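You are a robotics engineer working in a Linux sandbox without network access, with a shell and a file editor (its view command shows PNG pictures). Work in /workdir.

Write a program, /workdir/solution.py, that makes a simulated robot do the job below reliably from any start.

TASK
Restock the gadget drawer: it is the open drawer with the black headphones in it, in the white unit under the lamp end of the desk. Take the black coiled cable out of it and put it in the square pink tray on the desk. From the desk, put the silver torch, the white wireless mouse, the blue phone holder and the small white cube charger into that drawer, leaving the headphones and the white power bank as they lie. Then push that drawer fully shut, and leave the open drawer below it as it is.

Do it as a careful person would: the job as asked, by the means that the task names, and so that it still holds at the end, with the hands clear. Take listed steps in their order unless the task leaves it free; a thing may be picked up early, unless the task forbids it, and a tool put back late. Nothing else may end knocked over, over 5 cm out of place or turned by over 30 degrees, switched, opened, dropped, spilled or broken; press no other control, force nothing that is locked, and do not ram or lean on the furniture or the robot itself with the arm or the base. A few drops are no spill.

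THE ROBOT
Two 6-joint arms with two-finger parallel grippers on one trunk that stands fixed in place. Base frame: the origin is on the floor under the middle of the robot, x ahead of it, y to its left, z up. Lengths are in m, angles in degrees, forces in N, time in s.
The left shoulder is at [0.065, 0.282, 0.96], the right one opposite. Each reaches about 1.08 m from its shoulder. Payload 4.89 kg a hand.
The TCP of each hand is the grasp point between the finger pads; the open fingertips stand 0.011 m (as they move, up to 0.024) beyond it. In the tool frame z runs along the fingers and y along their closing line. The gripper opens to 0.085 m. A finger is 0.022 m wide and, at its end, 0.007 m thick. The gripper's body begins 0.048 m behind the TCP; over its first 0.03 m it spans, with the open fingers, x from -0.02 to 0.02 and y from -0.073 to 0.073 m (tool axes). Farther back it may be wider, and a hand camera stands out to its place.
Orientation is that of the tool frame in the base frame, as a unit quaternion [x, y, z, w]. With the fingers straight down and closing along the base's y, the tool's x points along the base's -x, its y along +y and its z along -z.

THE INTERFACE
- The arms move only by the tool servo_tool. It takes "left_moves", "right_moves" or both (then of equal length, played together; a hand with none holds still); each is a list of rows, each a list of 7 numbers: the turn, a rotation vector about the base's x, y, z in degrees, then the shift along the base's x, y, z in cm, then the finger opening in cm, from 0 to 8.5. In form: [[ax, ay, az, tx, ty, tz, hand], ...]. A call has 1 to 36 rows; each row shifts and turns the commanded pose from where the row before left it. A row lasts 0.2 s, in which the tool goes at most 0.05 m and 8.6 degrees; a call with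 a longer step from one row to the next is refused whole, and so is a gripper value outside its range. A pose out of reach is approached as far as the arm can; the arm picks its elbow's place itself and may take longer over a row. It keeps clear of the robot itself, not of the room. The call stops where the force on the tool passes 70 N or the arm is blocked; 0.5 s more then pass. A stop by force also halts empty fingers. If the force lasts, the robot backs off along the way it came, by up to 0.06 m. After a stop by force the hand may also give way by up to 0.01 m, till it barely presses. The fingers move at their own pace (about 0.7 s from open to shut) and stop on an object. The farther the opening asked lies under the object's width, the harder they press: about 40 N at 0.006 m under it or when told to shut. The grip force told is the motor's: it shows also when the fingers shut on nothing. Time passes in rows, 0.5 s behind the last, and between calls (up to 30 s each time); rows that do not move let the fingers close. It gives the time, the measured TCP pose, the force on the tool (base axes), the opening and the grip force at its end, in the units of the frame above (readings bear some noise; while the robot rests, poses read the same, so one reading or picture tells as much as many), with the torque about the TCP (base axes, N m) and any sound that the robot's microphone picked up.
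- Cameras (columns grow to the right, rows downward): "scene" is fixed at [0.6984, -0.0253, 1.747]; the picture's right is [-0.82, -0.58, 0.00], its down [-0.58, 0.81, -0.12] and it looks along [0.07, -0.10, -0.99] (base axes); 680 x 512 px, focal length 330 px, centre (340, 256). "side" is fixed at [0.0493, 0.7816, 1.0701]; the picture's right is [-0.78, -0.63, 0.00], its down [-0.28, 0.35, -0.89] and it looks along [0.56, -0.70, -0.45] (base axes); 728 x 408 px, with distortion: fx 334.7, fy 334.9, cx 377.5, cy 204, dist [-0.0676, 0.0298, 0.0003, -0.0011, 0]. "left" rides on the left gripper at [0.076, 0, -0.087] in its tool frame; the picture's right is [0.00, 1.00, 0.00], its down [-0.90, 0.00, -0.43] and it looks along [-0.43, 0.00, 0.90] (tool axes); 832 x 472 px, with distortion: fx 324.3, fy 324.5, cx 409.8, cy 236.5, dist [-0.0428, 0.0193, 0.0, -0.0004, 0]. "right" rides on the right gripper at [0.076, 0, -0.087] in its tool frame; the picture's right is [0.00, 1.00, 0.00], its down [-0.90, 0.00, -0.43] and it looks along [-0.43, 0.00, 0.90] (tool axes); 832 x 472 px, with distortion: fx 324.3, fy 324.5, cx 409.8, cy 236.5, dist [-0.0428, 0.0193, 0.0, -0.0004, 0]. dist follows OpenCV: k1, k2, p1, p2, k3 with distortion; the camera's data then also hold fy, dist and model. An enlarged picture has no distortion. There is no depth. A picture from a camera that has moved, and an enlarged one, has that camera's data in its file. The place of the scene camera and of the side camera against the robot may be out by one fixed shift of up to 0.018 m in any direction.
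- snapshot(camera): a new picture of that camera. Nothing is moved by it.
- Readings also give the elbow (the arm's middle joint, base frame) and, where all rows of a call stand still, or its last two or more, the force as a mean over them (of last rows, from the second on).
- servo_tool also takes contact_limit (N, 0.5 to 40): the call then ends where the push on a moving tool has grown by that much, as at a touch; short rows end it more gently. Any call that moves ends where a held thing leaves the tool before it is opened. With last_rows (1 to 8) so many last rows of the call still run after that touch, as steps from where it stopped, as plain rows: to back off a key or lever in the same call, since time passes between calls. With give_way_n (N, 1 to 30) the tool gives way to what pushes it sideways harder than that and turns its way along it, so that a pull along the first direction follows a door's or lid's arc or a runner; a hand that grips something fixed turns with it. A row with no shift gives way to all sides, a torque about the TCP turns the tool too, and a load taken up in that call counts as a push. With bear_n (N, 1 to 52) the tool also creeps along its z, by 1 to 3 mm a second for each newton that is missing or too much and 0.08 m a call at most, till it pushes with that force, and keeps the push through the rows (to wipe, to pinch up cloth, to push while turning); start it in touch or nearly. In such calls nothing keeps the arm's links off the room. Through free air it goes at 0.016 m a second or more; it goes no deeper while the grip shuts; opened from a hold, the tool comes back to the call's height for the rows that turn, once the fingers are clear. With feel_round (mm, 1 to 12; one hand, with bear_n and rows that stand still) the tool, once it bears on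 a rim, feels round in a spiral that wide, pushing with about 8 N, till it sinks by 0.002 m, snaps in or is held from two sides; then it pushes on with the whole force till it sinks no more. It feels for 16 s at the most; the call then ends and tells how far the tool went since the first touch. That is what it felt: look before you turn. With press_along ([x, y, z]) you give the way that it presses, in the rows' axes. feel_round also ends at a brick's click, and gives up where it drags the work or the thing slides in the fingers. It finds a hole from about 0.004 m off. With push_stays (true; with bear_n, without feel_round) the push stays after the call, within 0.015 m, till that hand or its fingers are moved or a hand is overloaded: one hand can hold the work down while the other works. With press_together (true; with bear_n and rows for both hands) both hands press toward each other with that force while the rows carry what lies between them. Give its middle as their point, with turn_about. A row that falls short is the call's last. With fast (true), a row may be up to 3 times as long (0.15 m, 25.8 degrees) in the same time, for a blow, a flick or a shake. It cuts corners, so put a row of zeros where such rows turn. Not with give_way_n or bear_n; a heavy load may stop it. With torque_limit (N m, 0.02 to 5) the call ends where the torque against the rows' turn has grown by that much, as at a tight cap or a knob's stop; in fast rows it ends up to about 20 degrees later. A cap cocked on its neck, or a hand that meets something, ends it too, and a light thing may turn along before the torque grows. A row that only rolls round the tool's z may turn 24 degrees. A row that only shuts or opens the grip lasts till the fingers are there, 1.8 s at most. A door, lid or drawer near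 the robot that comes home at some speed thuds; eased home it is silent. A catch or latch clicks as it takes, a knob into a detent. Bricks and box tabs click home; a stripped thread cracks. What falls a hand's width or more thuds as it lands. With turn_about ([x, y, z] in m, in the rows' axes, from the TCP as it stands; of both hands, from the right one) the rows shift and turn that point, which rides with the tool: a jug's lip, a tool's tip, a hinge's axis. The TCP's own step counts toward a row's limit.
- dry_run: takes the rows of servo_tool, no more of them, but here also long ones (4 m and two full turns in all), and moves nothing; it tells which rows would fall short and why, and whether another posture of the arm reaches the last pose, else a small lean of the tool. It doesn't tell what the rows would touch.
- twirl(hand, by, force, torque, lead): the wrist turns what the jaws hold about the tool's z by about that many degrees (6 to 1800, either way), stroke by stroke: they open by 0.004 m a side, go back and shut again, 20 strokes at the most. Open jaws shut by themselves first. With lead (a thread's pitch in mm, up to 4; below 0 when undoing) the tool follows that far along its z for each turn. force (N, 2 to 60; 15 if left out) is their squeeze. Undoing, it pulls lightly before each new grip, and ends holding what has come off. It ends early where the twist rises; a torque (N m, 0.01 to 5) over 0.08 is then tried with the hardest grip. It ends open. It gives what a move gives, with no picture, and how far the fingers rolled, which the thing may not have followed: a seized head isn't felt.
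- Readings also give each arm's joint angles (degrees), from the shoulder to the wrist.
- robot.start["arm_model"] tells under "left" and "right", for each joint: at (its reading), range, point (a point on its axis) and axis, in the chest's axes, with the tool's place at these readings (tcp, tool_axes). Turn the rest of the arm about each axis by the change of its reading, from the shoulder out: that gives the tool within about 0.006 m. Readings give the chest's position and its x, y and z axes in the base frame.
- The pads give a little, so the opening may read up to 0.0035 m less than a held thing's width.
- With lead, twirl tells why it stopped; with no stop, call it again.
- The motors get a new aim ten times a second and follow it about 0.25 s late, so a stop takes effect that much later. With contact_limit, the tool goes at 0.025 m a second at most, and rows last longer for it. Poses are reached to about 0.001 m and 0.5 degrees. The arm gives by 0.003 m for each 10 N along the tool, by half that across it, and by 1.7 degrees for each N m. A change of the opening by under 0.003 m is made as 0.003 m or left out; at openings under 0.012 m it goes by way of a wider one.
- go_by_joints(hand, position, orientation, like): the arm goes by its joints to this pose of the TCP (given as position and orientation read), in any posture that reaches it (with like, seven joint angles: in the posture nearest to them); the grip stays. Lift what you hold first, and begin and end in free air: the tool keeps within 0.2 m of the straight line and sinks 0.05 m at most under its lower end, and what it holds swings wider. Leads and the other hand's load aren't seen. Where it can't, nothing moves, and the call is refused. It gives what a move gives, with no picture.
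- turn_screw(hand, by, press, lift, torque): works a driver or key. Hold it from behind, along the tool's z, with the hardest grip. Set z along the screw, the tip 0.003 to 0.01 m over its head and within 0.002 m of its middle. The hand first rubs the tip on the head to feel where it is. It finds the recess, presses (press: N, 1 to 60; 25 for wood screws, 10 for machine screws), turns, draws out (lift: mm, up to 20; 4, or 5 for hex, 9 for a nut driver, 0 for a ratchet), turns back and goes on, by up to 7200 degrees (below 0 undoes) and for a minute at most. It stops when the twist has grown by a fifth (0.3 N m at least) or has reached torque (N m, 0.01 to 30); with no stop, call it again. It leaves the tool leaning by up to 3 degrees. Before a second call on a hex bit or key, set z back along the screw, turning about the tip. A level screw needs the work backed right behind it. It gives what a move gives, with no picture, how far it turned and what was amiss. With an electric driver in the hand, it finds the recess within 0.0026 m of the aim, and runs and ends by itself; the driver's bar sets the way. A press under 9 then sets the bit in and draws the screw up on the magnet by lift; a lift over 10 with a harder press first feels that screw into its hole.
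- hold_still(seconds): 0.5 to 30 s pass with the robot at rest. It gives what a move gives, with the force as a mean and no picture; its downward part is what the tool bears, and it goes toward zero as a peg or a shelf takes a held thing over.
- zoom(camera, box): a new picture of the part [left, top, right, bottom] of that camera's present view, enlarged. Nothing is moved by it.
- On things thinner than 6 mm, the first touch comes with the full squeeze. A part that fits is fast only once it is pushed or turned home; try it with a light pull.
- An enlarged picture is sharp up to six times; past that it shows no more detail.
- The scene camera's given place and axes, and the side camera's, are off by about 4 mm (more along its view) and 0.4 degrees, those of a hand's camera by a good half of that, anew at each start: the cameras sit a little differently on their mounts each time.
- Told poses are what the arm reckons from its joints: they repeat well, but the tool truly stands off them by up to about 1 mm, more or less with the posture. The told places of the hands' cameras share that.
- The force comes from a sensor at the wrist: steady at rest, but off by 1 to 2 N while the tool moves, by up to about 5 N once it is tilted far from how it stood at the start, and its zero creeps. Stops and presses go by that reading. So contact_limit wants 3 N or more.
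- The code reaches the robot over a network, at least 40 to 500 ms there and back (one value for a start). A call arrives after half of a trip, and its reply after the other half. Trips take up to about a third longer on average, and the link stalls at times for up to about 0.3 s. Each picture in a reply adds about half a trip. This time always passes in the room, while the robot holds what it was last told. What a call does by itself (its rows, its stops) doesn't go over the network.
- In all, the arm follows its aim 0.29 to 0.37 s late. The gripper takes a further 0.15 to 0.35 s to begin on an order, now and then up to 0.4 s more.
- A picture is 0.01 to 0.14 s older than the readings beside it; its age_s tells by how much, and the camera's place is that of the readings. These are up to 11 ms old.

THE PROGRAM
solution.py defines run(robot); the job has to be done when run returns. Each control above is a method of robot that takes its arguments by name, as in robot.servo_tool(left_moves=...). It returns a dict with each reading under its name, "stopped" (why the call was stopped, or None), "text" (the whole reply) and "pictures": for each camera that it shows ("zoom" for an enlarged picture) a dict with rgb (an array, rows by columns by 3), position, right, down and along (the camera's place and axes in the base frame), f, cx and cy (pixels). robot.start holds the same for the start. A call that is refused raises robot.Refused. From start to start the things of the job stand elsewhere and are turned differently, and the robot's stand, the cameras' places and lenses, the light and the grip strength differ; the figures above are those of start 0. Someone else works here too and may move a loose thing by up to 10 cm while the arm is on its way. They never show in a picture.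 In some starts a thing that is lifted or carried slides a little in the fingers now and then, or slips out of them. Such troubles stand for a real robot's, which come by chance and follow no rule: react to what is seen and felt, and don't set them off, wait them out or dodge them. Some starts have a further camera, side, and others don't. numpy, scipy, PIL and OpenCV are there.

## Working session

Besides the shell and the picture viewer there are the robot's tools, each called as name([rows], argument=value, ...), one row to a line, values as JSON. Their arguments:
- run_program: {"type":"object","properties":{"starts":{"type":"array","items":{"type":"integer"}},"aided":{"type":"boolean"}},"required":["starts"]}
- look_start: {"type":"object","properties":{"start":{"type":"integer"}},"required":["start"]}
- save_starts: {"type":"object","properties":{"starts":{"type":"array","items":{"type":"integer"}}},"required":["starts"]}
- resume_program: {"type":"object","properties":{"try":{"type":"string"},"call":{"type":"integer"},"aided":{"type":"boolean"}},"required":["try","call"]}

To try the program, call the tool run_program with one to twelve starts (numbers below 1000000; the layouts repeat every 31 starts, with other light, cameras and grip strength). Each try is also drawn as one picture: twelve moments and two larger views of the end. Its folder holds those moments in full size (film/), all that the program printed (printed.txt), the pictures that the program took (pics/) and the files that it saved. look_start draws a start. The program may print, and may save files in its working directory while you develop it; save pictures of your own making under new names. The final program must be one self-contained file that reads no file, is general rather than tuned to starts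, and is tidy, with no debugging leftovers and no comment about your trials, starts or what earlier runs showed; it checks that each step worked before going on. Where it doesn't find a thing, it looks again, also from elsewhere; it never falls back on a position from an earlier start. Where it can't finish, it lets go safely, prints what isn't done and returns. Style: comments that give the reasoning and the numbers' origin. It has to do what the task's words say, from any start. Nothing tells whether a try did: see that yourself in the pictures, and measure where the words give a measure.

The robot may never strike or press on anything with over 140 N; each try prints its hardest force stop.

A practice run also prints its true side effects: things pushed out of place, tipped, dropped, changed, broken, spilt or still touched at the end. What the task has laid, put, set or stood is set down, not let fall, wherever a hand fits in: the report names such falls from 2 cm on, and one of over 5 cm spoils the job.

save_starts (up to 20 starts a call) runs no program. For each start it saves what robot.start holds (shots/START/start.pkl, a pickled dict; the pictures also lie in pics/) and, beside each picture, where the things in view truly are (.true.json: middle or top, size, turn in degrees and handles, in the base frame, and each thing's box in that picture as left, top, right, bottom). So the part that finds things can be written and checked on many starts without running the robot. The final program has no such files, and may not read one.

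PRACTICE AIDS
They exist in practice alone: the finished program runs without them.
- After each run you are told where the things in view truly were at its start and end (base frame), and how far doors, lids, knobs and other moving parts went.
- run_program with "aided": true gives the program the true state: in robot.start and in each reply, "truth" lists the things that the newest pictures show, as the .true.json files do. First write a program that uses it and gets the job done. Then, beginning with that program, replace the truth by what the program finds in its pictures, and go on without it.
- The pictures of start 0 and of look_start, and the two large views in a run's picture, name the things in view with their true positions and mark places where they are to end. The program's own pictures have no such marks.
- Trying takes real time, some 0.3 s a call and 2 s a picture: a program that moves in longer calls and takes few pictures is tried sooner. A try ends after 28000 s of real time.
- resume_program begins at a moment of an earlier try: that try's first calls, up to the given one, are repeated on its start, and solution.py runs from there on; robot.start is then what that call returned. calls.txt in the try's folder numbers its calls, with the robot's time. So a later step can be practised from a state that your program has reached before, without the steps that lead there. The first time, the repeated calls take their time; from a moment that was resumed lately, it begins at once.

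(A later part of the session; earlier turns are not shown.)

```bash
cd /workdir && sed -n 400,800p solution.py
```

```text
    @staticmethod
    def merged(rows, count):
        """Every so many rows as one: a dry run takes long rows, but no more of them."""
        result = []
        for first in range(0, len(rows), count):
            part = np.array(rows[first:first + count])
            turn = Rotation.identity()
            for row in part:
                turn = Rotation.from_rotvec(row[:3], degrees=True) * turn
            result.append([*turn.as_rotvec(degrees=True), *part[:, 3:6].sum(0), part[-1, 6]])
        return np.array(result).tolist()

    def follow(self, path, step=STRIDE, **options):
        """Moves through the stances. False if the robot stopped or fell short on the way."""
        rows = self.rows([self.stance] + [self.unwound(stance) for stance in path], step)
        for first in range(0, len(rows), MOST_ROWS):
            moves = {f"{self.name}_moves": rows[first:first + MOST_ROWS]}
            reply = self.link.servo(**moves, **options)
            if reply["stopped"] or "out of reach" in reply["text"]:
                return False
        return True

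    def set_opening(self, opening):
        self.opening = float(np.clip(opening, 0, WIDE_OPEN))
        self.link.servo(**{f"{self.name}_moves": [[0, 0, 0, 0, 0, 0, self.opening * 100]]})

    def grips(self):
        """Whether the fingers press on something. Shut, they also press on each other."""
        return self.reading("gripper_force") > 2 and self.reading("gripper_width") > 0.003


class Link:
    """The robot, with its latest readings."""

    def __init__(self, robot):
        self.robot, self.state = robot, robot.start

    def servo(self, **arguments):
        self.state = self.robot.servo_tool(**arguments)
        return self.state


# ----------------------------------------------------------------------------------------------
# Pictures. Places in a level plane are complex numbers x + iy here, which keeps turning short.
# ----------------------------------------------------------------------------------------------
def as_complex(xy):
    xy = np.asarray(xy, np.float32)
    return xy[..., 0] + 1j * xy[..., 1]


def ramp(value, low, high):
    return np.clip((value - low) / (high - low), 0, 1)


def blurred(image, sigma):
    return cv2.GaussianBlur(image, (0, 0), sigma)


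class Camera:
    """A hand's camera. It sits a few millimetres off its told place; its own fingers show how."""
    MOUNT = np.array([0.076, 0, -0.087])              # place and axes from the robot's data
    AXES = np.array([[0, 1, 0], [-0.9026, 0, -0.4305], [-0.4305, 0, 0.9026]])
    # Edges of an open finger's pad as they appear in pictures, in the tool frame: from, to, and
    # the way to the brighter side.
    PAD_EDGES = np.array([[[-0.0126, 0.0435, -0.020], [-0.0126, 0.0435, 0.007], [-1, 0, 0]],
                          [[-0.0070, 0.0435, 0.0128], [0.0070, 0.0435, 0.0128], [0, 0, 1]],
                          [[0.0085, 0.0457, -0.022], [0.0085, 0.0457, 0.007], [0, 1, 0]],
                          [[0.0045, 0.0465, -0.0242], [0.0045, 0.0495, -0.0242], [1, 0, 0]]])

    def __init__(self, picture):
        self.focal = np.array([picture["f"], picture.get("fy", picture["f"])])
        self.centre = np.array([picture["cx"], picture["cy"]])
        self.distortion = picture.get("dist", [0.0] * 5)
        self.shift = np.zeros(3)
        self.samples = []

    def pixels(self, rays):
        """Where rays in the camera's axes meet the picture, by OpenCV's model of the lens."""
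        x, y, depth = np.moveaxis(rays, -1, 0)
        x, y = (np.clip(value / np.maximum(depth, 1e-3), -2, 2) for value in (x, y))
        k1, k2, p1, p2, k3 = self.distortion
        r2 = x * x + y * y
        bulge = 1 + r2 * (k1 + r2 * (k2 + r2 * k3)) + 2 * (p1 * y + p2 * x)
        pixels = np.stack([x * bulge + p2 * r2, y * bulge + p1 * r2], -1) * self.focal + self.centre
        return pixels.astype(np.float32)

    def calibrate(self, picture):
        """Fits the pads' edges in a picture of the open fingers.

        In the brightest of three pictures, nothing dark lies behind the black pads.
        """
        if len(self.samples) == 3:
            return
        self.samples.append(picture["rgb"].mean(2, dtype=np.float32))
        grey = blurred(np.max(self.samples, 0), 1.0)
        points = both_sides(np.vstack([np.linspace(a, b, 10) + side * 0.0005 * normal
                                       for side in (1, -1) for a, b, normal in self.PAD_EDGES]))

        def contrast(shifts):
            where = self.pixels((points - self.MOUNT - shifts[:, None]) @ self.AXES.T)
            values = cv2.remap(grey, where, None, cv2.INTER_LINEAR).reshape(len(shifts), 2, 2, -1)
            return np.sqrt(np.maximum(0, values[:, :, 0] - values[:, :, 1])).mean((1, 2))

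        self.shift = np.zeros(3)
        for steps in (np.arange(-10, 11) * 0.0008, np.arange(-4, 5) * 0.0002):
            shifts = self.shift + grid(steps, steps, steps)
            self.shift = shifts[in_parts(contrast, shifts, 500).argmax()]

    def unhidden(self, shape, opening):
        """Mask of the pixels that the hand itself, as boxes round its parts, leaves free."""
        tip, half = tip_reach(opening), opening / 2
        pad = grid([-0.013, 0.009], [half + 0.001, half + 0.009], [tip + 0.002, tip - 0.036])
        back = grid([-0.010, 0.008], [half + 0.005, half + 0.017], [tip - 0.012, tip - 0.04])
        joint = grid([-0.019, 0.016], [half + 0.002, half + 0.028], [tip - 0.044])
        root = grid([-0.019, 0.016], [0.008, 0.066 + 0.15 * opening], [-0.062 - 0.25 * opening])
        palm = grid([-0.018, 0.018], [0, 0.04], [-0.052, -0.06])
        mask = np.ones(shape, np.uint8)
        for part, side in itertools.product((pad, back, np.vstack([joint, root]), palm), (1, -1)):
            corners = self.pixels((part * [1, side, 1] - self.MOUNT - self.shift) @ self.AXES.T)
            cv2.fillConvexPoly(mask, cv2.convexHull(corners.astype(np.int32)), 0)
        return cv2.erode(mask, np.ones((7, 7)))


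def white_in(pixels):
    """The colour that white has among a picture's pixels, from its exposure and colour cast.

    Desk and drawer are white and fill much of every picture, and all else that is large in it is
    warmer. So the coolest fifth of what is not gaudy is a first guess, even under a strong cast.
    """
    def pale(rgb, most_colour):
        chosen = (np.ptp(rgb, axis=1) < most_colour * rgb.max(1)) & (pixels.min(1) > 90)
        return pixels[chosen] if chosen.sum() > 200 else pixels

    def hues(rgb):
        unclipped = rgb[rgb.max(1) <= max(250, np.percentile(rgb.max(1), 10))]
        return unclipped / unclipped.mean(1, keepdims=True).clip(1)

    rough = hues(pale(pixels, 0.4))
    warmth = rough[:, 0] - rough[:, 2]
    whites = pale(pixels / np.median(rough[warmth <= np.percentile(warmth, 20)], axis=0), 0.16)
    return (np.median(hues(whites), axis=0) * np.median(whites)).astype(np.float32)


class View:
    """One picture of a hand's camera."""

    def __init__(self, camera, picture, opening):
        self.camera, self.told_position = camera, picture["position"]
        self.axes = np.array([picture[key] for key in ("right", "down", "along")])
        rgb = picture["rgb"].astype(np.float32)
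        self.unhidden = camera.unhidden(rgb.shape[:2], opening)
        balanced = rgb / white_in(rgb[::4, ::4][self.unhidden[::4, ::4] > 0])
        # Where the picture is burnt out its colour means nothing.
        burnt = ramp(rgb.min(2, keepdims=True), 228, 245)
        balanced += burnt * (balanced.mean(2, keepdims=True) - balanced)
        self.rgb = blurred(balanced, 0.6).astype(np.float16)
        self.unburnt = self.unhidden * (blurred(rgb.min(2), 1.0) < 250)

    @property
    def position(self):
        return self.told_position + self.camera.AXES @ self.camera.shift @ self.axes

    def project(self, points):
        return self.camera.pixels((points - self.position) @ self.axes.T)

    def masks_at(self, pixels):
        return [cv2.remap(mask, pixels, None, cv2.INTER_NEAREST)
                for mask in (self.unhidden, self.unburnt)]

    def is_burnt_at(self, pose):
        """Whether so much round a pose is plain white that a pale thing may not show in it."""
        steps = np.arange(-0.05, 0.051, 0.005)
        points = at_height(pose[:2] + grid(steps, steps), pose[2])
        unhidden, unburnt = self.masks_at(self.project(points[None]))
        return unburnt.sum() < 0.55 * unhidden.sum()

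    def hide(self, name, pose):
        """Leaves out of the picture from now on what a thing covers."""
        outline = to_world(pose, THINGS[name].outline * 1.1)
        corners = np.vstack([at_height(outline, pose[2] + z) for z in (0, THINGS[name].height)])
        hull = cv2.convexHull(self.project(corners).astype(np.int32))
        cv2.fillConvexPoly(self.unhidden, hull, 0)


def slope(layer, sigma, faint):
    """Direction of rise at edges, about 1 long wherever the rise is well over faint.

    White things on white have no strong edges, so any clear one counts in full. The part of a
    rise that is much wider than sigma is taken off: that is the soft shadow round every thing.
    """
    band = blurred(layer, sigma) - 0.9 * blurred(layer, 3 * sigma)
    rise = (cv2.Sobel(band, -1, 1, 0) + 1j * cv2.Sobel(band, -1, 0, 1)) * (sigma / 8)
    size = abs(rise)
    around = cv2.dilate(size, np.ones((1 + 2 * int(2 * sigma),) * 2))
    return rise * size / (around ** 2 + faint ** 2)


def features(rgb, soft):
    """Named maps of a picture in which white is about 1. Their values stay within -1 and 1.

    Each ramp starts over the pictures' grain and colour noise, and is full for the thing that it
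    is meant for. Sizes are pixels, so millimetres: the mouse's seams are up to 4 mm wide, the
    torch's grooves and the charger's prongs under 2 mm.
    """
    def softened(layer):
        return blurred(layer, 2) if soft else layer

    grey = rgb.mean(2)
    yield "seen", np.ones_like(grey)
    brighter = slope(grey, 1.2, 0.004)
    yield "brighter", slope(grey, 2.4, 0.004) if soft else brighter
    yield "warmer", slope(rgb[..., 0] - rgb[..., 2], 2.4 if soft else 1.2, 0.008)
    yield "busy", softened(ramp(cv2.dilate(abs(brighter), np.ones((3, 3))), 0.4, 0.8))
    # With its angle doubled, a slope no longer tells the bright side from the dark.
    doubled = (brighter ** 2 / (abs(brighter) + 0.05))[..., None].view(np.float32)
    yield "edge", blurred(doubled, 2.6 if soft else 0.6).view(np.complex64)[..., 0]
    band = blurred(grey, 1.5) - blurred(grey, 7)
    yield "glow", softened(np.clip(band / (np.sqrt(blurred(band * band, 6)) + 0.008), -1, 1))
    # Thin lines are what a closing or an opening takes out of the picture.
    closed = cv2.morphologyEx(grey, cv2.MORPH_CLOSE, np.ones((9, 9)))
    yield "seam", softened(blurred(ramp(1 - grey / (closed + 0.01), 0.06, 0.25), 0.7))
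    closed = cv2.morphologyEx(grey, cv2.MORPH_CLOSE, np.ones((5, 5)))
    yield "groove", softened(blurred(ramp(closed - grey, 0.02, 0.07), 0.7))
    opened = cv2.morphologyEx(grey, cv2.MORPH_OPEN, np.ones((5, 5)))
    yield "glint", softened(blurred(ramp(grey - opened, 0.012, 0.05), 0.7))
    red, green, blue = cv2.split(blurred(rgb, 0.8))
    top = np.maximum(np.maximum(red, green), blue)
    scale = top + 0.1
    colourful = (top - np.minimum(np.minimum(red, green), blue)) / scale
    yield "dark", softened(ramp(top, 0.62, 0.42))
    yield "tint", softened(ramp(colourful, 0.09, 0.17))
    yield "gaudy", softened(ramp(colourful, 0.35, 0.45))
    yield "blue", softened(ramp((blue - red) / scale, 0.2, 0.35))
    yield "pink", softened(ramp((red - green) / scale, 0.07, 0.16))
    yield "rose", softened(ramp((np.minimum(red, blue) - green) / scale, 0.015, 0.045))
    yield "lilac", ramp(blurred(((red + blue) / 2 - green) / scale, 2), 0.002, 0.009)
    yield "green", softened(ramp((green - np.maximum(red, blue)) / scale, 0.06, 0.16))


class Sheet:
    """A view laid flat on a level plane, a pixel to the millimetre, as maps of what is seen.

    A soft sheet has blurred maps of half that fineness, in which a rough search in steps of some
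    millimetres still finds things. Maps are kept as bytes: a whole desk has many pixels.
    """
    ZERO, ONE = 128, 120
    OPPOSITE = {"darker": "brighter", "cooler": "warmer"}

    def __init__(self, view, z, low, high, soft=False):
        self.z, self.corner, self.soft = z, as_complex(low), soft
        self.nadir, self.altitude = as_complex(view.position), np.float32(view.position[2] - z)
        self.pixel = 0.002 if soft else 0.001
        xs, ys = (np.arange(a, b, 0.001) for a, b in zip(low, high))
        where = in_parts(lambda some: view.project(
            np.stack(np.broadcast_arrays(xs, some[:, None], z), -1)), ys, 100)
        rgb = cv2.remap(view.rgb.astype(np.float32), where, None, cv2.INTER_LINEAR,
                        borderMode=cv2.BORDER_REPLICATE)
        unhidden, unburnt = view.masks_at(where)
        self.seen = cv2.erode(unhidden, np.ones((5, 5), np.uint8))
        self.maps = {}
        self.keep("unburnt", unburnt.astype(np.float32))
        for name, layer in features(rgb, soft):
            self.keep(name, layer)

    def keep(self, name, layer):
        thin = (slice(None, None, 1 + self.soft),) * 2
        channels = (layer[thin] * self.seen[thin])[..., None].view(np.float32)
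        self.maps[name] = cv2.convertScaleAbs(channels, alpha=self.ONE, beta=self.ZERO)

    def read(self, name, places):
        """A map's values at a table of places, given from the point under the camera."""
        if name in self.OPPOSITE:
            return -self.read(self.OPPOSITE[name], places)
        where = ((places + (self.nadir - self.corner)) * (1 / self.pixel)).astype(np.complex64)
        values = cv2.remap(self.maps[name], where[..., None].view(np.float32), None,
                           cv2.INTER_LINEAR, borderValue=(self.ZERO,) * 4)
        values = (values - np.float32(self.ZERO)) * (1 / self.ONE)
        return values.view(np.complex64)[..., 0] if values.ndim == 3 else values

    def mean_near(self, name, side, places):
        """A map's mean in squares round some places."""
        if (name, side) not in self.maps:
            self.maps[name, side] = cv2.blur(self.maps[name], (int(side / self.pixel),) * 2)
        padded = np.pad(places, (0, -len(places) % 100)).reshape(-1, 100)     # for cv2.remap
        return self.read((name, side), padded).ravel()[:len(places)]

    def vote(self, places):
        """How much this view counts at some places: most if it is near and not burnt out."""
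        places = places - self.nadir
        distance = abs(places) ** 2 + self.altitude ** 2
        return ((0.02 + self.mean_near("seen", 0.04, places))
                * (0.1 + self.mean_near("unburnt", 0.08, places)) / distance ** 2)

    def cover(self, layer, outline, height):
        """Paints into a layer what an upright thing covers."""
        zooms = np.array([[1], [self.altitude / (self.altitude - height)]])
        places = (as_complex(outline) - self.nadir) * zooms + self.nadir - self.corner
        pixels = np.c_[places.real.ravel(), places.imag.ravel()] / self.pixel
        cv2.fillConvexPoly(layer, cv2.convexHull(pixels.astype(np.int32)), 1)


def dotted(corners, spacing):
    """Points along a line, and the normals on its right: outward, if it runs anticlockwise."""
    corners = as_complex(corners)
    sides = np.diff(corners)
    ends = np.cumsum(abs(sides))
    count = max(2, round(ends[-1] / spacing))
    at = (np.arange(count, dtype=np.float32) + 0.5) / count * ends[-1]
    side = np.searchsorted(ends, at)
    direction = sides[side] / abs(sides[side])
    return corners[1:][side] - (ends[side] - at) * direction, -1j * direction


class Rim:
    """Lines of a thing's silhouette, and how the picture changes in crossing them inward.

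    Its profile lists (inset, height) pairs; the camera sees whichever stands out farthest. A map
    that has no direction is simply read along the lines.
    """

    def __init__(self, lines, profile, change, weight, spacing=0.005):
        self.points, self.normals = np.hstack([dotted(corners, spacing) for corners in lines])
        self.profile, self.change, self.weight = np.array(profile, np.float32), change, weight

    def rate(self, sheet, at, turn, lift):
        """The rating of each pose, and the share of the lines that is in sight."""
        thin = slice(None, None, 2 if sheet.soft and len(self.points) > 16 else 1)
        normal, foot = self.normals[thin] * turn, at + self.points[thin] * turn
        out = (foot * normal.conj()).real
        rim = farthest = None
        for inset, height in self.profile:
            zoom = sheet.altitude / (sheet.altitude - height - lift)
            layer, reach = (foot - inset * normal) * zoom, (out - inset) * zoom
            rim = layer if rim is None else np.where(reach > farthest, layer, rim)
            farthest = reach if farthest is None else np.maximum(reach, farthest)
        rating = sheet.read(self.change, rim)
        if np.iscomplexobj(rating):
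            inward = normal ** 2 if self.change == "edge" else -normal
            rating = (rating * inward.conj()).real
        return rating.mean(1), sheet.read("seen", rim).mean(1)


class Marks:
    """Points on or beside a thing, as x, y, height, where a map should be high, or low."""

    def __init__(self, points, colour, weight):
        points = np.array(points, np.float32)
        self.points, self.heights = as_complex(points), points[:, 2]
        self.colour, self.weight = colour, weight

    def rate(self, sheet, at, turn, lift):
        zoom = sheet.altitude / (sheet.altitude - self.heights - lift)
        places = (at + self.points * turn) * zoom
        return sheet.read(self.colour, places).mean(1), sheet.read("seen", places).mean(1)


def likeness(parts, sheets, poses):
    """How well a thing in each of the poses explains the sheets, from about 0 to 1."""
    poses = np.asarray(poses, np.float32).reshape(-1, 4)
    centres, turns = as_complex(poses), np.exp(1j * np.radians(poses[:, 3]))
    votes = np.array([sheet.vote(centres) for sheet in sheets])
    votes /= votes.max(0)
    sums = np.zeros((len(parts), 2, len(poses)), np.float32)
    for sheet, vote in zip(sheets, votes):
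        chosen = np.flatnonzero(vote > (0.7 if sheet.soft else 0.25))
        if len(chosen):
            where = (centres[chosen, None] - sheet.nadir, turns[chosen, None],
                     poses[chosen, 2:3] - np.float32(sheet.z))
            for total, part in zip(sums, parts):
                total[:, chosen] += vote[chosen] * np.array(part.rate(sheet, *where))
    # What is hidden speaks neither for nor against a pose, as long as most of it is seen.
    return np.array([part.weight for part in parts]) @ (sums[:, 0] / np.maximum(sums[:, 1], 0.7))


def refined(parts, sheets, pose, size):
    """Climbs from a pose to the best one near it. Size is how far the thing's ends stand out."""
    for step, count in ((0.0015, 4), (0.001, 1), (0.0005, 2)):
        steps = np.arange(-count, count + 1) * step
        moves = grid(steps, steps, [0], np.degrees(steps / size))
        for _ in range(3):
            ratings = likeness(parts, sheets, pose + moves)
            pose = pose + moves[ratings.argmax()]
            if abs(moves[ratings.argmax()] / moves.max(0).clip(1e-9)).max() < 1:
                break
    return pose, ratings.max()


def rough_fits(parts, sheets, poses, size, period=360.0, most=6, doubt=lambda poses: 0.0):
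    """The likeliest few of the poses that are unlike each other.

    Most poses lie on the bare desk, so after each part of the looks the worse half is dropped.
    """
    ratings = np.zeros(len(poses), np.float32)
    for part in parts:
        ratings += in_parts(lambda some: likeness([part], sheets, some), poses, 8000)
        kept = np.sort(np.argsort(-ratings)[:max(8000, len(poses) // 2)])
        poses, ratings = poses[kept], ratings[kept]
    ratings -= in_parts(lambda some: doubt(some) + np.zeros(len(some)), poses)
    fits = []
    for _ in range(most):
        fits.append(poses[ratings.argmax()].astype(float).round(5))
```

View /workdir/runs/044_start308/pics/133_left.png

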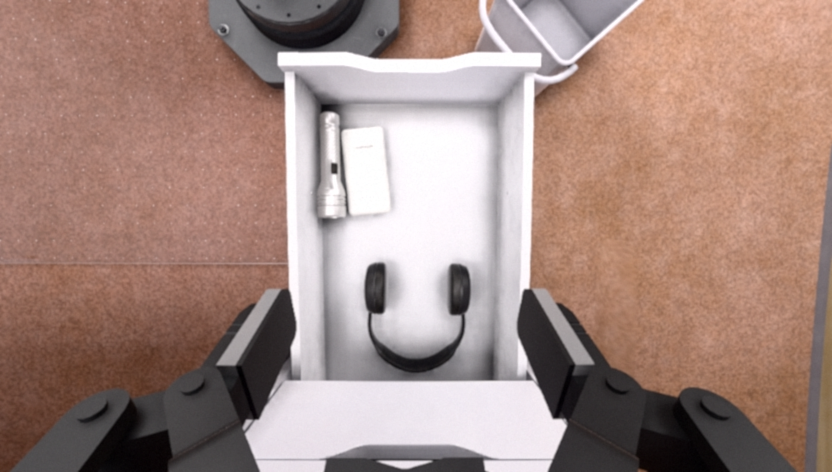

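```bash
cd /workdir && grep -n "^class \|^def \|^    def " solution.py | sed -n 75,260p; ls dev | tr '\n' ' '; wc -l dev/p*.py
```

```text
720:    def __init__(self, lines, profile, change, weight, spacing=0.005):
724:    def rate(self, sheet, at, turn, lift):
742:class Marks:
745:    def __init__(self, points, colour, weight):
750:    def rate(self, sheet, at, turn, lift):
756:def likeness(parts, sheets, poses):
774:def refined(parts, sheets, pose, size):
787:def rough_fits(parts, sheets, poses, size, period=360.0, most=6, doubt=lambda poses: 0.0):
811:def line(corners, spacing):
819:def dots_round(outline, spacing, height):
823:def both_sides(points):
827:def loop(corners):
831:def flanks(left):
836:def upright(low, high):
840:def round_bar(radius, axis):
845:class Looks:
1018:def size_of(name):
1022:def sheets_round(views, pose, reach, soft=False):
1029:def places_within(frame, ranges, centre=(0, 0), reach=np.inf):
1037:def rough_finds(name, looks, sheets, places, doubt):
1057:def apart(name, pose, other):
1063:class Eyes:
1066:    def __init__(self, link, room):
1073:    def look(self, arm):
1082:    def find_furniture(self, views):
1102:    def drawer_gap(self, view):
1111:    def has_tumbled(self, name, z):
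1115:    def faces(self, name, z):
1121:    def doubt(self, name, z):
1145:    def fit_near(self, name, views, pose):
1151:    def find(self, name, views, sheets, places):
1162:    def find_near(self, name, view, pose):
1168:    def fit_at(self, name, view, pose):
1174:    def least(self, name):
1178:    def note(self, name, pose, rating, margin=0.0):
1185:    def forget(self, name, mistaken=False):
1191:    def update(self, name, view):
1202:    def inspect(self, name, view, lead):
1211:    def still_there(self, name, view):
1219:    def confirm(self, name, view):
1236:    def update_held(self, held, stance, view):
1250:    def refresh(self, view, skip=None):
1267:    def survey(self, views, names, z):
1284:    def survey_drawer(self, views, names):
1296:    def survey_desk(self, views, names):
1299:    def mark_clutter(self, views):
1344:class Room:
1347:    def __init__(self):
1354:    def surface(self, z):
1361:    def floor_at(self, pose):
1368:    def heights(self, without=None, clutter=True):
1386:    def is_home(self, name):
1399:def tightness(room):
1405:class Grasp:
1415:    def level(self):
1419:    def stances_for(self, poses):
1427:    def pose_at(self, stance):
1434:    def load(self):
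1441:def grasps(arm, name, pose, world, each=3):
1475:def takings(arm, name, poses, world):
1489:def drags(arm, name, pose, room, world):
1518:def lookouts(arms, pose, world):
1529:def free_poses(name, frame, local, world, cost, most=1200):
1536:    def least_room(some):
1545:def home_poses(name, room, world):
1563:def relay_poses(name, room, world, giver, taker):
1578:def placings(arm, grasp, targets, world):
1587:def routes(arm, room, start, goal, loaded):
1599:    def at(stance, z, xy=None):
1637:def sampled(path, spacing):
1646:def is_clear(arm, world, path, opening, load=None):
1662:def hazard(room, world, path, load):
1675:def route(arm, room, world, start, goal, held=None, accept=lambda path: True):
1685:def transfers(arm, name, pose, targets, world):
1700:def lifted(arm, grasp, world):
1722:class Job:
1723:    def __init__(self, robot):
1733:    def travel(self, arm, goal):
1739:    def move(self, arm, path, held=None, step=STRIDE):
1745:    def check_grip(self, arm, held):
1749:    def back_off(self, arm, by):
1755:    def park(self, arm):
1761:    def make_room_for(self, arm):
1765:    def views_from(self, arm, stances):
1778:    def find_furniture(self):
1788:    def over_desk(self, x, y, pitch):
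1791:    def at_drawer(self, x, z, pitch, y=0.0):
1794:    def survey_desk(self, names, turn=0):
1807:    def survey_drawer(self, names, turn=0):
1815:    def follow_leads(self, leads):
1823:    def search(self, name, near=None):
1840:    def targets(self, arm, name, world):
1846:    def carry_plans(self, name, world):
1862:    def plan(self, name):
1878:    def distrust(self, grasp):
1884:    def approach(self, name):
1905:    def look_again(self, arm, name):
1910:    def drag(self, arm, perch):
1924:    def take(self, arm, grasp):
1942:    def lay(self, arm, held):
1984:    def release(self, arm, held, target):
1993:    def let_go(self):
2005:    def is_placed(self, name):
2008:    def bring(self, name):
2043:    def get_before_drawer(self, arm):
2059:    def shut_drawer(self):
2087:    def work(self):
2110:    def withdraw(self):
2116:    def undone(self):
2127:def run(robot):
NOTES.md aid.py bak1 bak2 bak3 bak4 bak5 bak6 base_explore.py bdrop.sh build.py cand.py dict_.py drop.py ds.py e1.py ed.py fz.py mont.py p1_core.py p2a.py p2a_old.py p2b.py p2b_old.py p2c.py p3_plan.py p4_job.py show.py sum3.py summ.py summ2.py t1.py t10.py t11.py t12.py t13.py t14.py t15.py t16.py t17.py t18.py t19.py t2.py t20.py t21.py t22.py t23.py t24.py t25.py t25b.py t26.py t27.py t28.py t29.py t2r.py t3.py t30.py t31.py t32.py t33.py t34.py t35.py t36.py t37.py t38.py t39.py t4.py t40.py t41.py t42.py t43.py t5.py t6.py t6r.py t7.py t8.py t9.py t9r.py t_cal.py t_dbg.py t_ik.py t_plan.py t_push.py u.py vt.py    440 dev/p1_core.py
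   364 dev/p2a.py
   247 dev/p2a_old.py
   197 dev/p2b.py
   113 dev/p2b_old.py
   326 dev/p2c.py
   389 dev/p3_plan.py
   431 dev/p4_job.py
  2507 total
```

```bash
cd /workdir && cat dev/p3_plan.py
```

```text
# ----------------------------------------------------------------------------------------------
# Planning: how to take a thing, where to lay it, and the way between. Costs share one scale, on
# which 1 is a slight drawback: a lean of 25 degrees, 8 mm of clearance, 4 cm off a slot.
# ----------------------------------------------------------------------------------------------
HOVER = 0.12                  # from here the hand's camera sees all of the thing under it
TIP_GAP = 0.0025              # left under the fingertips: just over the error of heights and poses
LEAST_ROOM = 0.002            # one cell of the height map
CLUTTER_HEIGHT = 0.022        # taken for pens, notes and whatever else lies on the desk
RELEASE = 0.012               # the fingers open by this much to let go: 6 mm clear on each side
SPARES = (0.024, 0.017, 0.011)            # opening over a thing's width, by the room beside it
PITCHES = np.arange(-35, 36, 7)           # leaning farther, the hand's camera nears the surface
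DRAG = 10.0                   # cost of dragging a thing first: that of a tight and rolled grasp
ABOVE = 0.055                 # a load comes straight down from here, just over the tallest gadget


class Room:
    """What the pictures have shown so far."""

    def __init__(self):
        self.drawer = None    # the drawer's frame
        self.desk = None      # the same axes, at the desk's edge
        self.poses = {}
        self.set_down = set()     # things that a hand set down where they lie
        self.clutter = np.zeros(HeightMap.SHAPE, bool)            # all other things on the desk

    def surface(self, z):
        """The frame of the desk or of the drawer, and the ranges in it where things can lie."""
        if z < DESK_Z:
            last = to_local(self.drawer, self.desk)[0] + 0.04    # seen at a slant under the desk
            return self.drawer, (0.025, last), (-0.135, 0.135)
        return self.desk, (-0.01, 0.35), (-0.95, 0.19)       # as far as the arms reach

    def floor_at(self, pose):
        """The height of what lies under a pose: drawer floor, desk or tray floor."""
        if pose[2] < DESK_Z:
            return DRAWER_Z
        in_tray = TRAY in self.poses and (abs(to_local(self.poses[TRAY], pose)) < TRAY_HALF).all()
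        return DESK_Z + TRAY_FLOOR * in_tray

    def heights(self, without=None, clutter=True):
        world = HeightMap()
        if clutter:
            world.add_mask(self.clutter, DESK_Z + CLUTTER_HEIGHT)
        world.add(self.desk, rectangle(0, 1, -2, 2), DESK_Z)
        world.add(self.drawer, rectangle(0, FRONT_THICK, -FRONT_HALF, FRONT_HALF), FRONT_Z)
        for side in (-1, 1):
            world.add(self.drawer, rectangle(0, 1, side * INNER_HALF, side * OUTER_HALF), WALL_Z)
        for name, pose in self.poses.items():
            thing = THINGS[name]
            if name == TRAY and without != TRAY:
                inner = thing.outline - np.sign(thing.outline) * TRAY_WALL
                world.add(pose, np.vstack([thing.outline, thing.outline[:1], inner, inner[:1]]),
                          pose[2] + thing.height)
            elif name != without:
                world.add(pose, thing.outline, pose[2] + thing.height)
        return world

    def is_home(self, name):
        """Whether the thing was last seen lying wholly on the floor of its place."""
        pose = self.poses.get(name)
        if pose is None:
            return False
        outline = to_world(pose, THINGS[name].outline)
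        if name == CABLE:
            return (TRAY in self.poses and DESK_Z <= pose[2] < DESK_Z + 2 * TRAY_FLOOR
                    and (abs(to_local(self.poses[TRAY], outline)) < TRAY_HALF).all())
        x, y = to_local(self.drawer, outline).T
        return pose[2] < DRAWER_Z + 0.005 and x.min() > 0 and abs(y).max() < OUTER_HALF


def tightness(room):
    """Cost of little clearance: none from 12 mm on, well over what the cameras may be out by."""
    return np.where(room < LEAST_ROOM, np.inf, (np.maximum(0, 0.012 - room) / 0.004) ** 2)


@dataclass
class Grasp:
    name: str
    pose: np.ndarray          # of the thing when the hand has this stance
    stance: np.ndarray
    width: float
    opening: float
    cost: float
    drag_to: np.ndarray = None            # set if the fingertips only rest on top, to drag it there

    @property
    def level(self):
        """The stance without its roll: the pads stand the thing square between them."""
        return self.stance * [1, 1, 1, 1, 1, 0]

    def stances_for(self, poses):
        """The stances that bring the held thing to these poses."""
        poses = np.asarray(poses, float)
        stances = np.tile(self.level, poses.shape[:-1] + (1,))
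        stances[..., :2] = to_world(poses, to_local(self.pose, self.stance))
        stances[..., 2:4] += poses[..., 2:4] - self.pose[2:4]
        return stances

    def pose_at(self, stance):
        """Where the held thing is when the hand has another stance."""
        pose = self.pose + (stance - self.stance)[..., :4]
        pose[..., :2] = stance[..., :2] - turned(to_local(self.pose, self.stance), pose[..., 3])
        return pose

    @property
    def load(self):
        """The thing's outline in the tool frame, as high as the fingertips."""
        outline = to_world(self.pose, along_outline(THINGS[self.name].outline, 0.008))
        points = at_height(outline, self.pose[2] + TIP_GAP)
        return (points - self.stance[:3]) @ tool_axes(self.level)


def grasps(arm, name, pose, world, each=3):
    """The best few ways to take the thing by each hold and from each side, cheapest first.

    The fingertips go as low as they can, which gives the pads the most of the thing to hold.
    """
    thing, found = THINGS[name], []
    rolls = np.arange(-thing.most_roll, thing.most_roll + 1, 7)
    for hold, flip in itertools.product(thing.holds, (0, 180)):
        angles = grid([pose[3] + hold.turn + flip], PITCHES, rolls)
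        point = np.r_[to_world(pose, hold.point[:2]), pose[2] + hold.point[2]]
        aims = np.c_[np.tile(point, (len(angles), 1)), angles]
        up = tool_axes(aims)[:, 2]
        options = []
        for spare in SPARES:
            opening = min(hold.width + spare, WIDE_OPEN)
            tips = np.vstack([hand_balls(opening), hand_balls(hold.width)])[:, :3]
            lowest = hold.point[2] + (up @ tips.T).min(1)
            stances = backed(aims, (lowest - TIP_GAP) / up[:, 2])
            way_in = [backed(stances, by) for by in (0, 0.015, 0.03, HOVER)]
            cost, room = arm.room(world, np.stack(way_in + [raised(stances, 0.04)]), opening)
            room[0] = np.minimum(room[0], 2 * arm.room(world, stances, hold.width)[1])
            cost = (cost.max(0) + tightness(room.min(0)) + tightness(spare / 2) + hold.cost
                    + (angles[:, 1] / 25) ** 2 + (3 * angles[:, 2] / max(thing.most_roll, 1)) ** 2)
            options.append((cost, stances, np.full(len(cost), opening)))
        cost, stances, opening = map(np.concatenate, zip(*options))
        pitches = set()
        for k in np.argsort(cost)[:np.isfinite(cost).sum()]:
            # Other pitches matter later, in reaching the place where the thing is laid.
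            if all(abs(stances[k, 4] - pitch) > 10 for pitch in pitches) and len(pitches) < each:
                pitches.add(stances[k, 4])
                found.append(Grasp(name, pose, stances[k], hold.width, opening[k], cost[k]))
    return sorted(found, key=lambda grasp: grasp.cost)


def takings(arm, name, poses, world):
    """A quick cost of taking the thing at each of many poses, by its best hold and without roll."""
    hold = THINGS[name].holds[0]
    points = at_height(to_world(poses, hold.point[:2]),
                       poses[:, 2] + tip_reach(hold.width) + TIP_GAP)
    cost = np.full(len(poses), np.inf)
    for flip, pitch in itertools.product((0, 180), PITCHES[1::2]):
        leaning = np.tile([pitch, 0], (len(poses), 1))
        stances = np.c_[points, poses[:, 3] + hold.turn + flip, leaning]
        posture, room = arm.room(world, stances, min(hold.width + SPARES[0], WIDE_OPEN))
        cost = np.minimum(cost, posture + tightness(room) + (pitch / 25) ** 2)
    return cost


def drags(arm, name, pose, room, world):
    """Ways to draw a boxed-in thing straight out, turning it or not, until the fingers fit."""
    thing, perch = THINGS[name], THINGS[name].perch
    shifts = np.vstack([[0, 0]] + [circle(0, 0, length, 24)
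                                   for length in (0.02, 0.035, 0.05, 0.07, 0.1, 0.13, 0.16)])
    moves = np.array([[*shift, 0, turn] for turn in (0, -20, 20, -45, 45) for shift in shifts])
    ways = pose + np.linspace(0, 1, 21)[:, None, None] * moves

    def is_free(inset):
        outline = along_outline(thing.outline - inset * np.sign(thing.outline), 0.004)
        under = world.height[world.cells(to_world(ways[..., None, :], outline))]
        # The drawer runs on under the desk.
        return ((under < pose[2] + 0.002) | (under > pose[2] + 0.3)).all((0, 2))

    # It may lie against what boxes it in, so its outline is taken 3 mm smaller. At a cost it may
    # brush past with 10 mm less, which turns it aside or nudges the other thing by as much at most.
    cost = np.select([is_free(0.003), is_free(0.010)], [DRAG, 2 * DRAG], np.inf)
    inward = to_local(room.surface(pose[2])[0], ways[-1])[:, 0]
    cost[inward < min(inward[0], 0.06)] = np.inf                # the desk's edge comes no nearer
    taking, free = np.full(len(moves), np.inf), np.isfinite(cost)
    taking[free] = takings(arm, name, ways[-1, free], world)
    useful = taking < min(taking[0], DRAG) - 2
    cost += taking + np.linalg.norm(moves[:, :2], axis=1) / 0.03 + abs(moves[:, 3]) / 10
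    ways, cost = ways[::4, useful], cost[useful]
    point = np.r_[to_world(pose, perch.point[:2]), pose[2] + perch.point[2]]
    found = []
    for flip, pitch in itertools.product((0, 180), PITCHES[1::2]):
        stance = backed(np.r_[point, pose[3] + flip, pitch, 0], tip_reach(perch.width))
        drag = Grasp(name, pose, stance, perch.width, perch.width, 0.0)
        posture, space = arm.room(world, drag.stances_for(ways), perch.width, headroom=0.0)
        way_in = arm.room(world, backed(stance, HOVER)[None], WIDE_OPEN)
        total = (cost + posture.max(0) + tightness(space.min(0)) + (pitch / 15) ** 2
                 + way_in[0] + tightness(way_in[1]))
        if np.isfinite(total).any():
            drag.cost, drag.drag_to = total.min(), ways[-1, total.argmin()]
            found.append(drag)
    return found


def lookouts(arms, pose, world):
    """For each arm that reaches, the stance for a close picture of a place; the easier first."""
    angles = grid(np.arange(0, 360, 30), PITCHES, [0])
    stances = backed(np.c_[np.tile(pose[:3] + [0, 0, 0.025], (len(angles), 1)), angles], HOVER)
    awkward = (angles[:, 1] / 25) ** 2 + abs(wrap(angles[:, 0])) / 180
    costs = np.array([cost + tightness(room - 0.015) + awkward
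                      for cost, room in (arm.room(world, stances, WIDE_OPEN) for arm in arms)])
    return [(arms[k], stances[costs[k].argmin()])
            for k in np.argsort(costs.min(1)) if np.isfinite(costs[k]).any()]


def free_poses(name, frame, local, world, cost, most=1200):
    """Of poses given in a frame, those where the thing has room, with their costs."""
    poses = np.c_[to_world(frame, local[:, :2]), np.full(len(local), frame[2]),
                  local[:, 2] + frame[3]]
    outline = along_outline(THINGS[name].outline, 0.008)
    points, z = np.vstack([outline, outline[::3] / 2]), frame[2] + TRAY_FLOOR / 2

    def least_room(some):
        return world.clearance(at_height(to_world(some[:, None], points), z)).min(1)

    room = in_parts(least_room, poses)
    cost = cost + tightness(room) - 20 * np.minimum(room, 0.025)
    best = np.argsort(cost)[:min(most, np.isfinite(cost).sum())]
    return poses[best], cost[best]


def home_poses(name, room, world):
    """Where the thing can lie in the tray or the drawer."""
    if name == CABLE:
        steps = np.arange(-0.02, 0.0201, 0.002)
        local = grid(steps, steps, np.arange(0, 360, 6.0))
        tray = room.poses[TRAY] + [0, 0, TRAY_FLOOR, 0]
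        return free_poses(name, tray, local, world, 0.0)
    # Lying along the drawer's travel, the torch cannot roll when the drawer is pushed.
    local = grid(np.arange(0.04, 0.32, 0.006), np.arange(-0.12, 0.121, 0.006), [0, 90, 180, 270])
    cost = (np.linalg.norm(local[:, :2] - THINGS[name].slot, axis=1) / 0.04
            + (local[:, 2] % 180 > 0) * {TORCH: 5.0, MOUSE: 1.0}.get(name, 0.0))
    # Should the torch come late, few places are long enough for it: its strip is kept free.
    if name != TORCH and not room.is_home(TORCH):
        strip = THINGS[TORCH].outline.max(0) + 0.03
        cost = cost + 6.0 * (abs(local[:, :2] - THINGS[TORCH].slot) < strip).all(1)
    return free_poses(name, room.drawer, local, world, cost)


def relay_poses(name, room, world, giver, taker):
    """Free places on the desk where one arm can lay the thing and the other can take it."""
    local = grid(np.arange(0.03, 0.26, 0.01), np.arange(-0.55, 0.1, 0.01), np.arange(0, 360, 20.0))
    outline = turned(THINGS[name].outline, local[:, 2:])
    local = local[local[:, 0] + outline[..., 0].min(1) > 0.012]          # all of it on the desk
    places = to_world(room.desk, local[:, :2])
    reach = np.max([np.linalg.norm(places - arm.shoulder[:2], axis=1) for arm in (giver, taker)], 0)
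    # Best well within the reach of both, and not so near the edge that a slip would go over it.
    cost = np.maximum(0, reach - 0.85) / 0.04 + np.maximum(0, 0.08 - local[:, 0]) / 0.03
    poses, cost = free_poses(name, room.desk, local, world, cost, 600)
    cost = cost + takings(taker, name, poses, world)
    best = np.argsort(cost)[:np.isfinite(cost).sum()]
    return poses[best], cost[best]


def placings(arm, grasp, targets, world):
    """Cost of laying the held thing at each of the target poses."""
    poses, cost = targets
    stances = grasp.stances_for(poses)
    posture, room = arm.room(world, np.stack([stances, raised(stances, 0.07)]),
                             grasp.width + RELEASE)
    return cost + posture.max(0) + tightness(room.min(0))


def routes(arm, room, start, goal, loaded):
    """Ways from one stance to another, the lowest first: up, across and down.

    At the levels tried, a load passes over the pens, the tray and the gadgets in turn, and an
    empty hand over the gadgets, the mug and the bottle. The hand leaves and enters the drawer in
    a shaft far enough out for the wrist to pass the desk's edge, and crosses the edge over the
    drawer, so a load is never over the floor.
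    """
    start, goal = arm.unwound(start), arm.unwound(goal)
    levels = (0.79, 0.815, 0.85, 0.92, 1.02)[0 if loaded else 2:]
    over_walls = FRONT_Z + 0.09           # room for a load under the fingertips

    def at(stance, z, xy=None):
        return np.r_[stance[:2] if xy is None else xy, z, stance[3:]]

    low = [stance[2] < DESK_Z for stance in (start, goal)]
    if all(low):
        yield [start, goal]
        for z in (DRAWER_Z + 0.09, DRAWER_Z + 0.13, DRAWER_Z + 0.17, over_walls):
            yield [start, at(start, max(start[2], z)), at(goal, max(goal[2], z)), goal]
    # (how far out from the desk, share of the rise that is straight up). A slanting rise is for
    # a hand so near the robot that its wrist would meet the plate on the way up.
    shafts = [(None, 1)] + [(0.21, 1), (0.16, 1), (0.12, 1), (0.21, 0.3)] * any(low)
    for level, (out, straight) in itertools.product(levels, shafts):
        legs = []
        for stance, is_low in zip((start, goal), low):
            if is_low:
                shaft = stance[:2] if out is None else to_world(room.desk, [-out, 0.03])
                z = max(stance[2], over_walls)
                legs.append([stance, raised(stance, straight * (z - stance[2])),
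                             at(stance, z, shaft), at(stance, level, shaft)])
            else:
                rise = max(0.0, level - stance[2])
                legs.append([stance, backed(stance, rise / -tool_axes(stance)[2, 2])])
        a, b = legs[0][-1], legs[1][-1]
        middle = (a + b) / 2
        x, y = to_local(room.desk, middle)
        passes = [(max(x, 0.1), y), (x, y), (min(x, 0.06), y), (x + 0.06, y)]
        if any(low):
            y = to_local(room.desk, b if low[0] else a)[1]
            passes = [(x, np.clip(y, -side, side))
                      for x, side in [(0.06, 0.06), (0.1, 0.06), (0.03, 0.08), (0.0, 0.09)]]
        # Upright, or nearer its shoulder, a hand can turn where it would else lack the reach.
        if not loaded:
            passes.append(to_local(room.desk, 0.8 * middle[:2] + 0.2 * arm.shoulder[:2]))
        for leaning, place in itertools.product((1, 0), passes):
            via = np.r_[to_world(room.desk, place), middle[2:4], middle[4:] * leaning]
            yield legs[0] + [via] + legs[1][::-1]


def sampled(path, spacing):
    """Stances along a path. A degree counts as the 2.5 mm that it moves the gripper's body."""
    stances = [path[0]]
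    for a, b in zip(path, path[1:]):
        count = 1 + int((np.linalg.norm(b[:3] - a[:3]) + np.abs(b - a)[3:].sum() / 400) / spacing)
        stances += list(np.linspace(a, b, count + 1)[1:])
    return np.array(stances[1:])


def is_clear(arm, world, path, opening, load=None):
    """Whether all of a path is in reach, with 15 mm round the hand once it is on its way."""
    stances = sampled(path, 0.015)
    cost, room = arm.room(world, stances, opening, load, headroom=0.015)
    # Straight over its ends the way is as free as the ends are, and those are checked apart.
    at_ends = np.any([(np.linalg.norm(stances[:, :2] - end[:2], axis=1) < 0.02)
                      & (abs(stances[:, 3:] - end[3:]).sum(1) < 6) & (stances[:, 2] < end[2] + 0.15)
                      for end in (path[0], path[-1])], 0)
    # A hand may stand just outside the model's cautious limits, and still has to get away.
    setting_out = np.linalg.norm(stances[:, :3] - path[0][:3], axis=1) < 0.02
    least = 0.015
    if load is None:          # from a tight place, it need only gain 3 mm of room with every step
        least = np.minimum(least, room[0] + 0.003 * (np.cumsum(~at_ends) - 1))
    return (setting_out | np.isfinite(cost) & (at_ends | (room >= least))).all()


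def hazard(room, world, path, load):
    """Cost of a way for a load that may slip: its height, and its length over things or floor."""
    stances = sampled(path, 0.015)
    stances = stances[stances[:, 2] > DESK_Z]
    if not len(stances):
        return 0.0
    points = stances[:, None, :3] + load @ np.swapaxes(tool_axes(stances), -1, -2)
    over_things = (world.clearance(at_height(points[..., :2], DESK_Z + 0.005)) < 0.008).any(1)
    x, y = to_local(room.desk, stances).T
    over_floor = (x < 0.03) & (abs(y) > 0.11)
    return 0.1 * over_things.sum() + 0.4 * over_floor.sum() + 30 * (stances[:, 2].max() - DESK_Z)


def route(arm, room, world, start, goal, held=None, accept=lambda path: True):
    """The first clear way. A load is carried low, and where it can be over the bare desk."""
    opening, load = (held.width, held.load) if held else (arm.opening, None)
    paths = routes(arm, room, start, goal, loaded=held is not None)
    if held:
        paths = sorted(paths, key=lambda path: hazard(room, world, path, load))
    return next((path for path in paths
                 if is_clear(arm, world, path, opening, load) and accept(path)), None)


def transfers(arm, name, pose, targets, world):
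    """(cost, grasp, target) for moving a thing with one arm, cheapest first."""
    found = []
    for grasp in grasps(arm, name, pose, world):
        # A hand that has come to look keeps its stance unless another is clearly better.
        turn = abs(arm.unwound(grasp.stance) - arm.stance)[3:].sum()
        cost = grasp.cost + min(turn / 30, 1.5)
        if not len(targets[0]) or found and cost + targets[1][0] > min(found)[0] + 3:
            continue
        costs = cost + placings(arm, grasp, targets, world)
        if np.isfinite(costs.min()):
            found.append((costs.min(), len(found), grasp, targets[0][costs.argmin()]))
    return [(cost, grasp, target) for cost, _, grasp, target in sorted(found)]


def lifted(arm, grasp, world):
    """The stance just after the pick: up, and a little away from whatever the thing lay against."""
    shifts = np.vstack([[0, 0], circle(0, 0, 0.006, 8)])
    stances = raised(grasp.stance, 0.006) + np.c_[shifts, np.zeros((len(shifts), 4))]
    cost, room = arm.room(world, stances, grasp.width, grasp.load)
    return stances[np.argmin(cost - 1000 * np.minimum(room, 0.006))]
```

```bash
cd /workdir; cat dev/bdrop.sh; cat dev/drop.py; cat dev/build.py
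```

```text
python3 /workdir/dev/build.py log; echo "_DROP=$1; _CHANCE=$2" >> /workdir/solution.py; cat /workdir/dev/drop.py >> /workdir/solution.py; python3 -m py_compile /workdir/solution.py


# ---- dev only: let things fall on purpose on the way into the drawer, to practise the recovery
_move0 = Job.move; _dropped = {}
def _move(self, arm, path, held=None, step=STRIDE):
    if held and held.name in _DROP and len(path) > 2 and arm.stance[2] > DESK_Z > path[-1][2] and held.name not in _dropped:
        rng = _dropped.setdefault('rng', np.random.default_rng(int(self.link.robot.start['pictures']['left']['rgb'].sum())))
        _dropped[held.name] = True
        if rng.random() < _CHANCE:
            S = sampled([arm.stance] + [arm.unwound(p) for p in path], 0.004)
            ok = np.flatnonzero((to_local(self.room.desk, S)[:, 0] < -0.02) & (S[:, 2] > 0.6))
            k = ok[int(rng.random() ** 1.5 * len(ok))]
            ends = [int(np.argmin(np.linalg.norm((S - arm.unwound(p))[:, :3], axis=1))) for p in path]
            arm.follow([p for p, e in zip(path, ends) if e < k] + [S[k]], step)
            arm.set_opening(held.width + 0.015)
            print('  DROP', held.name, to_local(self.room.desk, S[k]).round(3), S[k][2].round(3))
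            self.check_grip(arm, held)
    return _move0(self, arm, path, held, step)
Job.move = _move
import sys
mode=sys.argv[1]
s=''.join(open(f'/workdir/dev/{p}.py').read() for p in ('p1_core','p2a','p2b','p2c','p3_plan','p4_job'))
if mode!='final': s+=f'\n_AID={mode=="aid"}\n'+open('/workdir/dev/aid.py').read()
compile(s,'solution.py','exec')
open(sys.argv[2] if sys.argv[2:] else '/workdir/solution.py','w').write(s)
print(mode,len(s.split('\n')),'lines')
```

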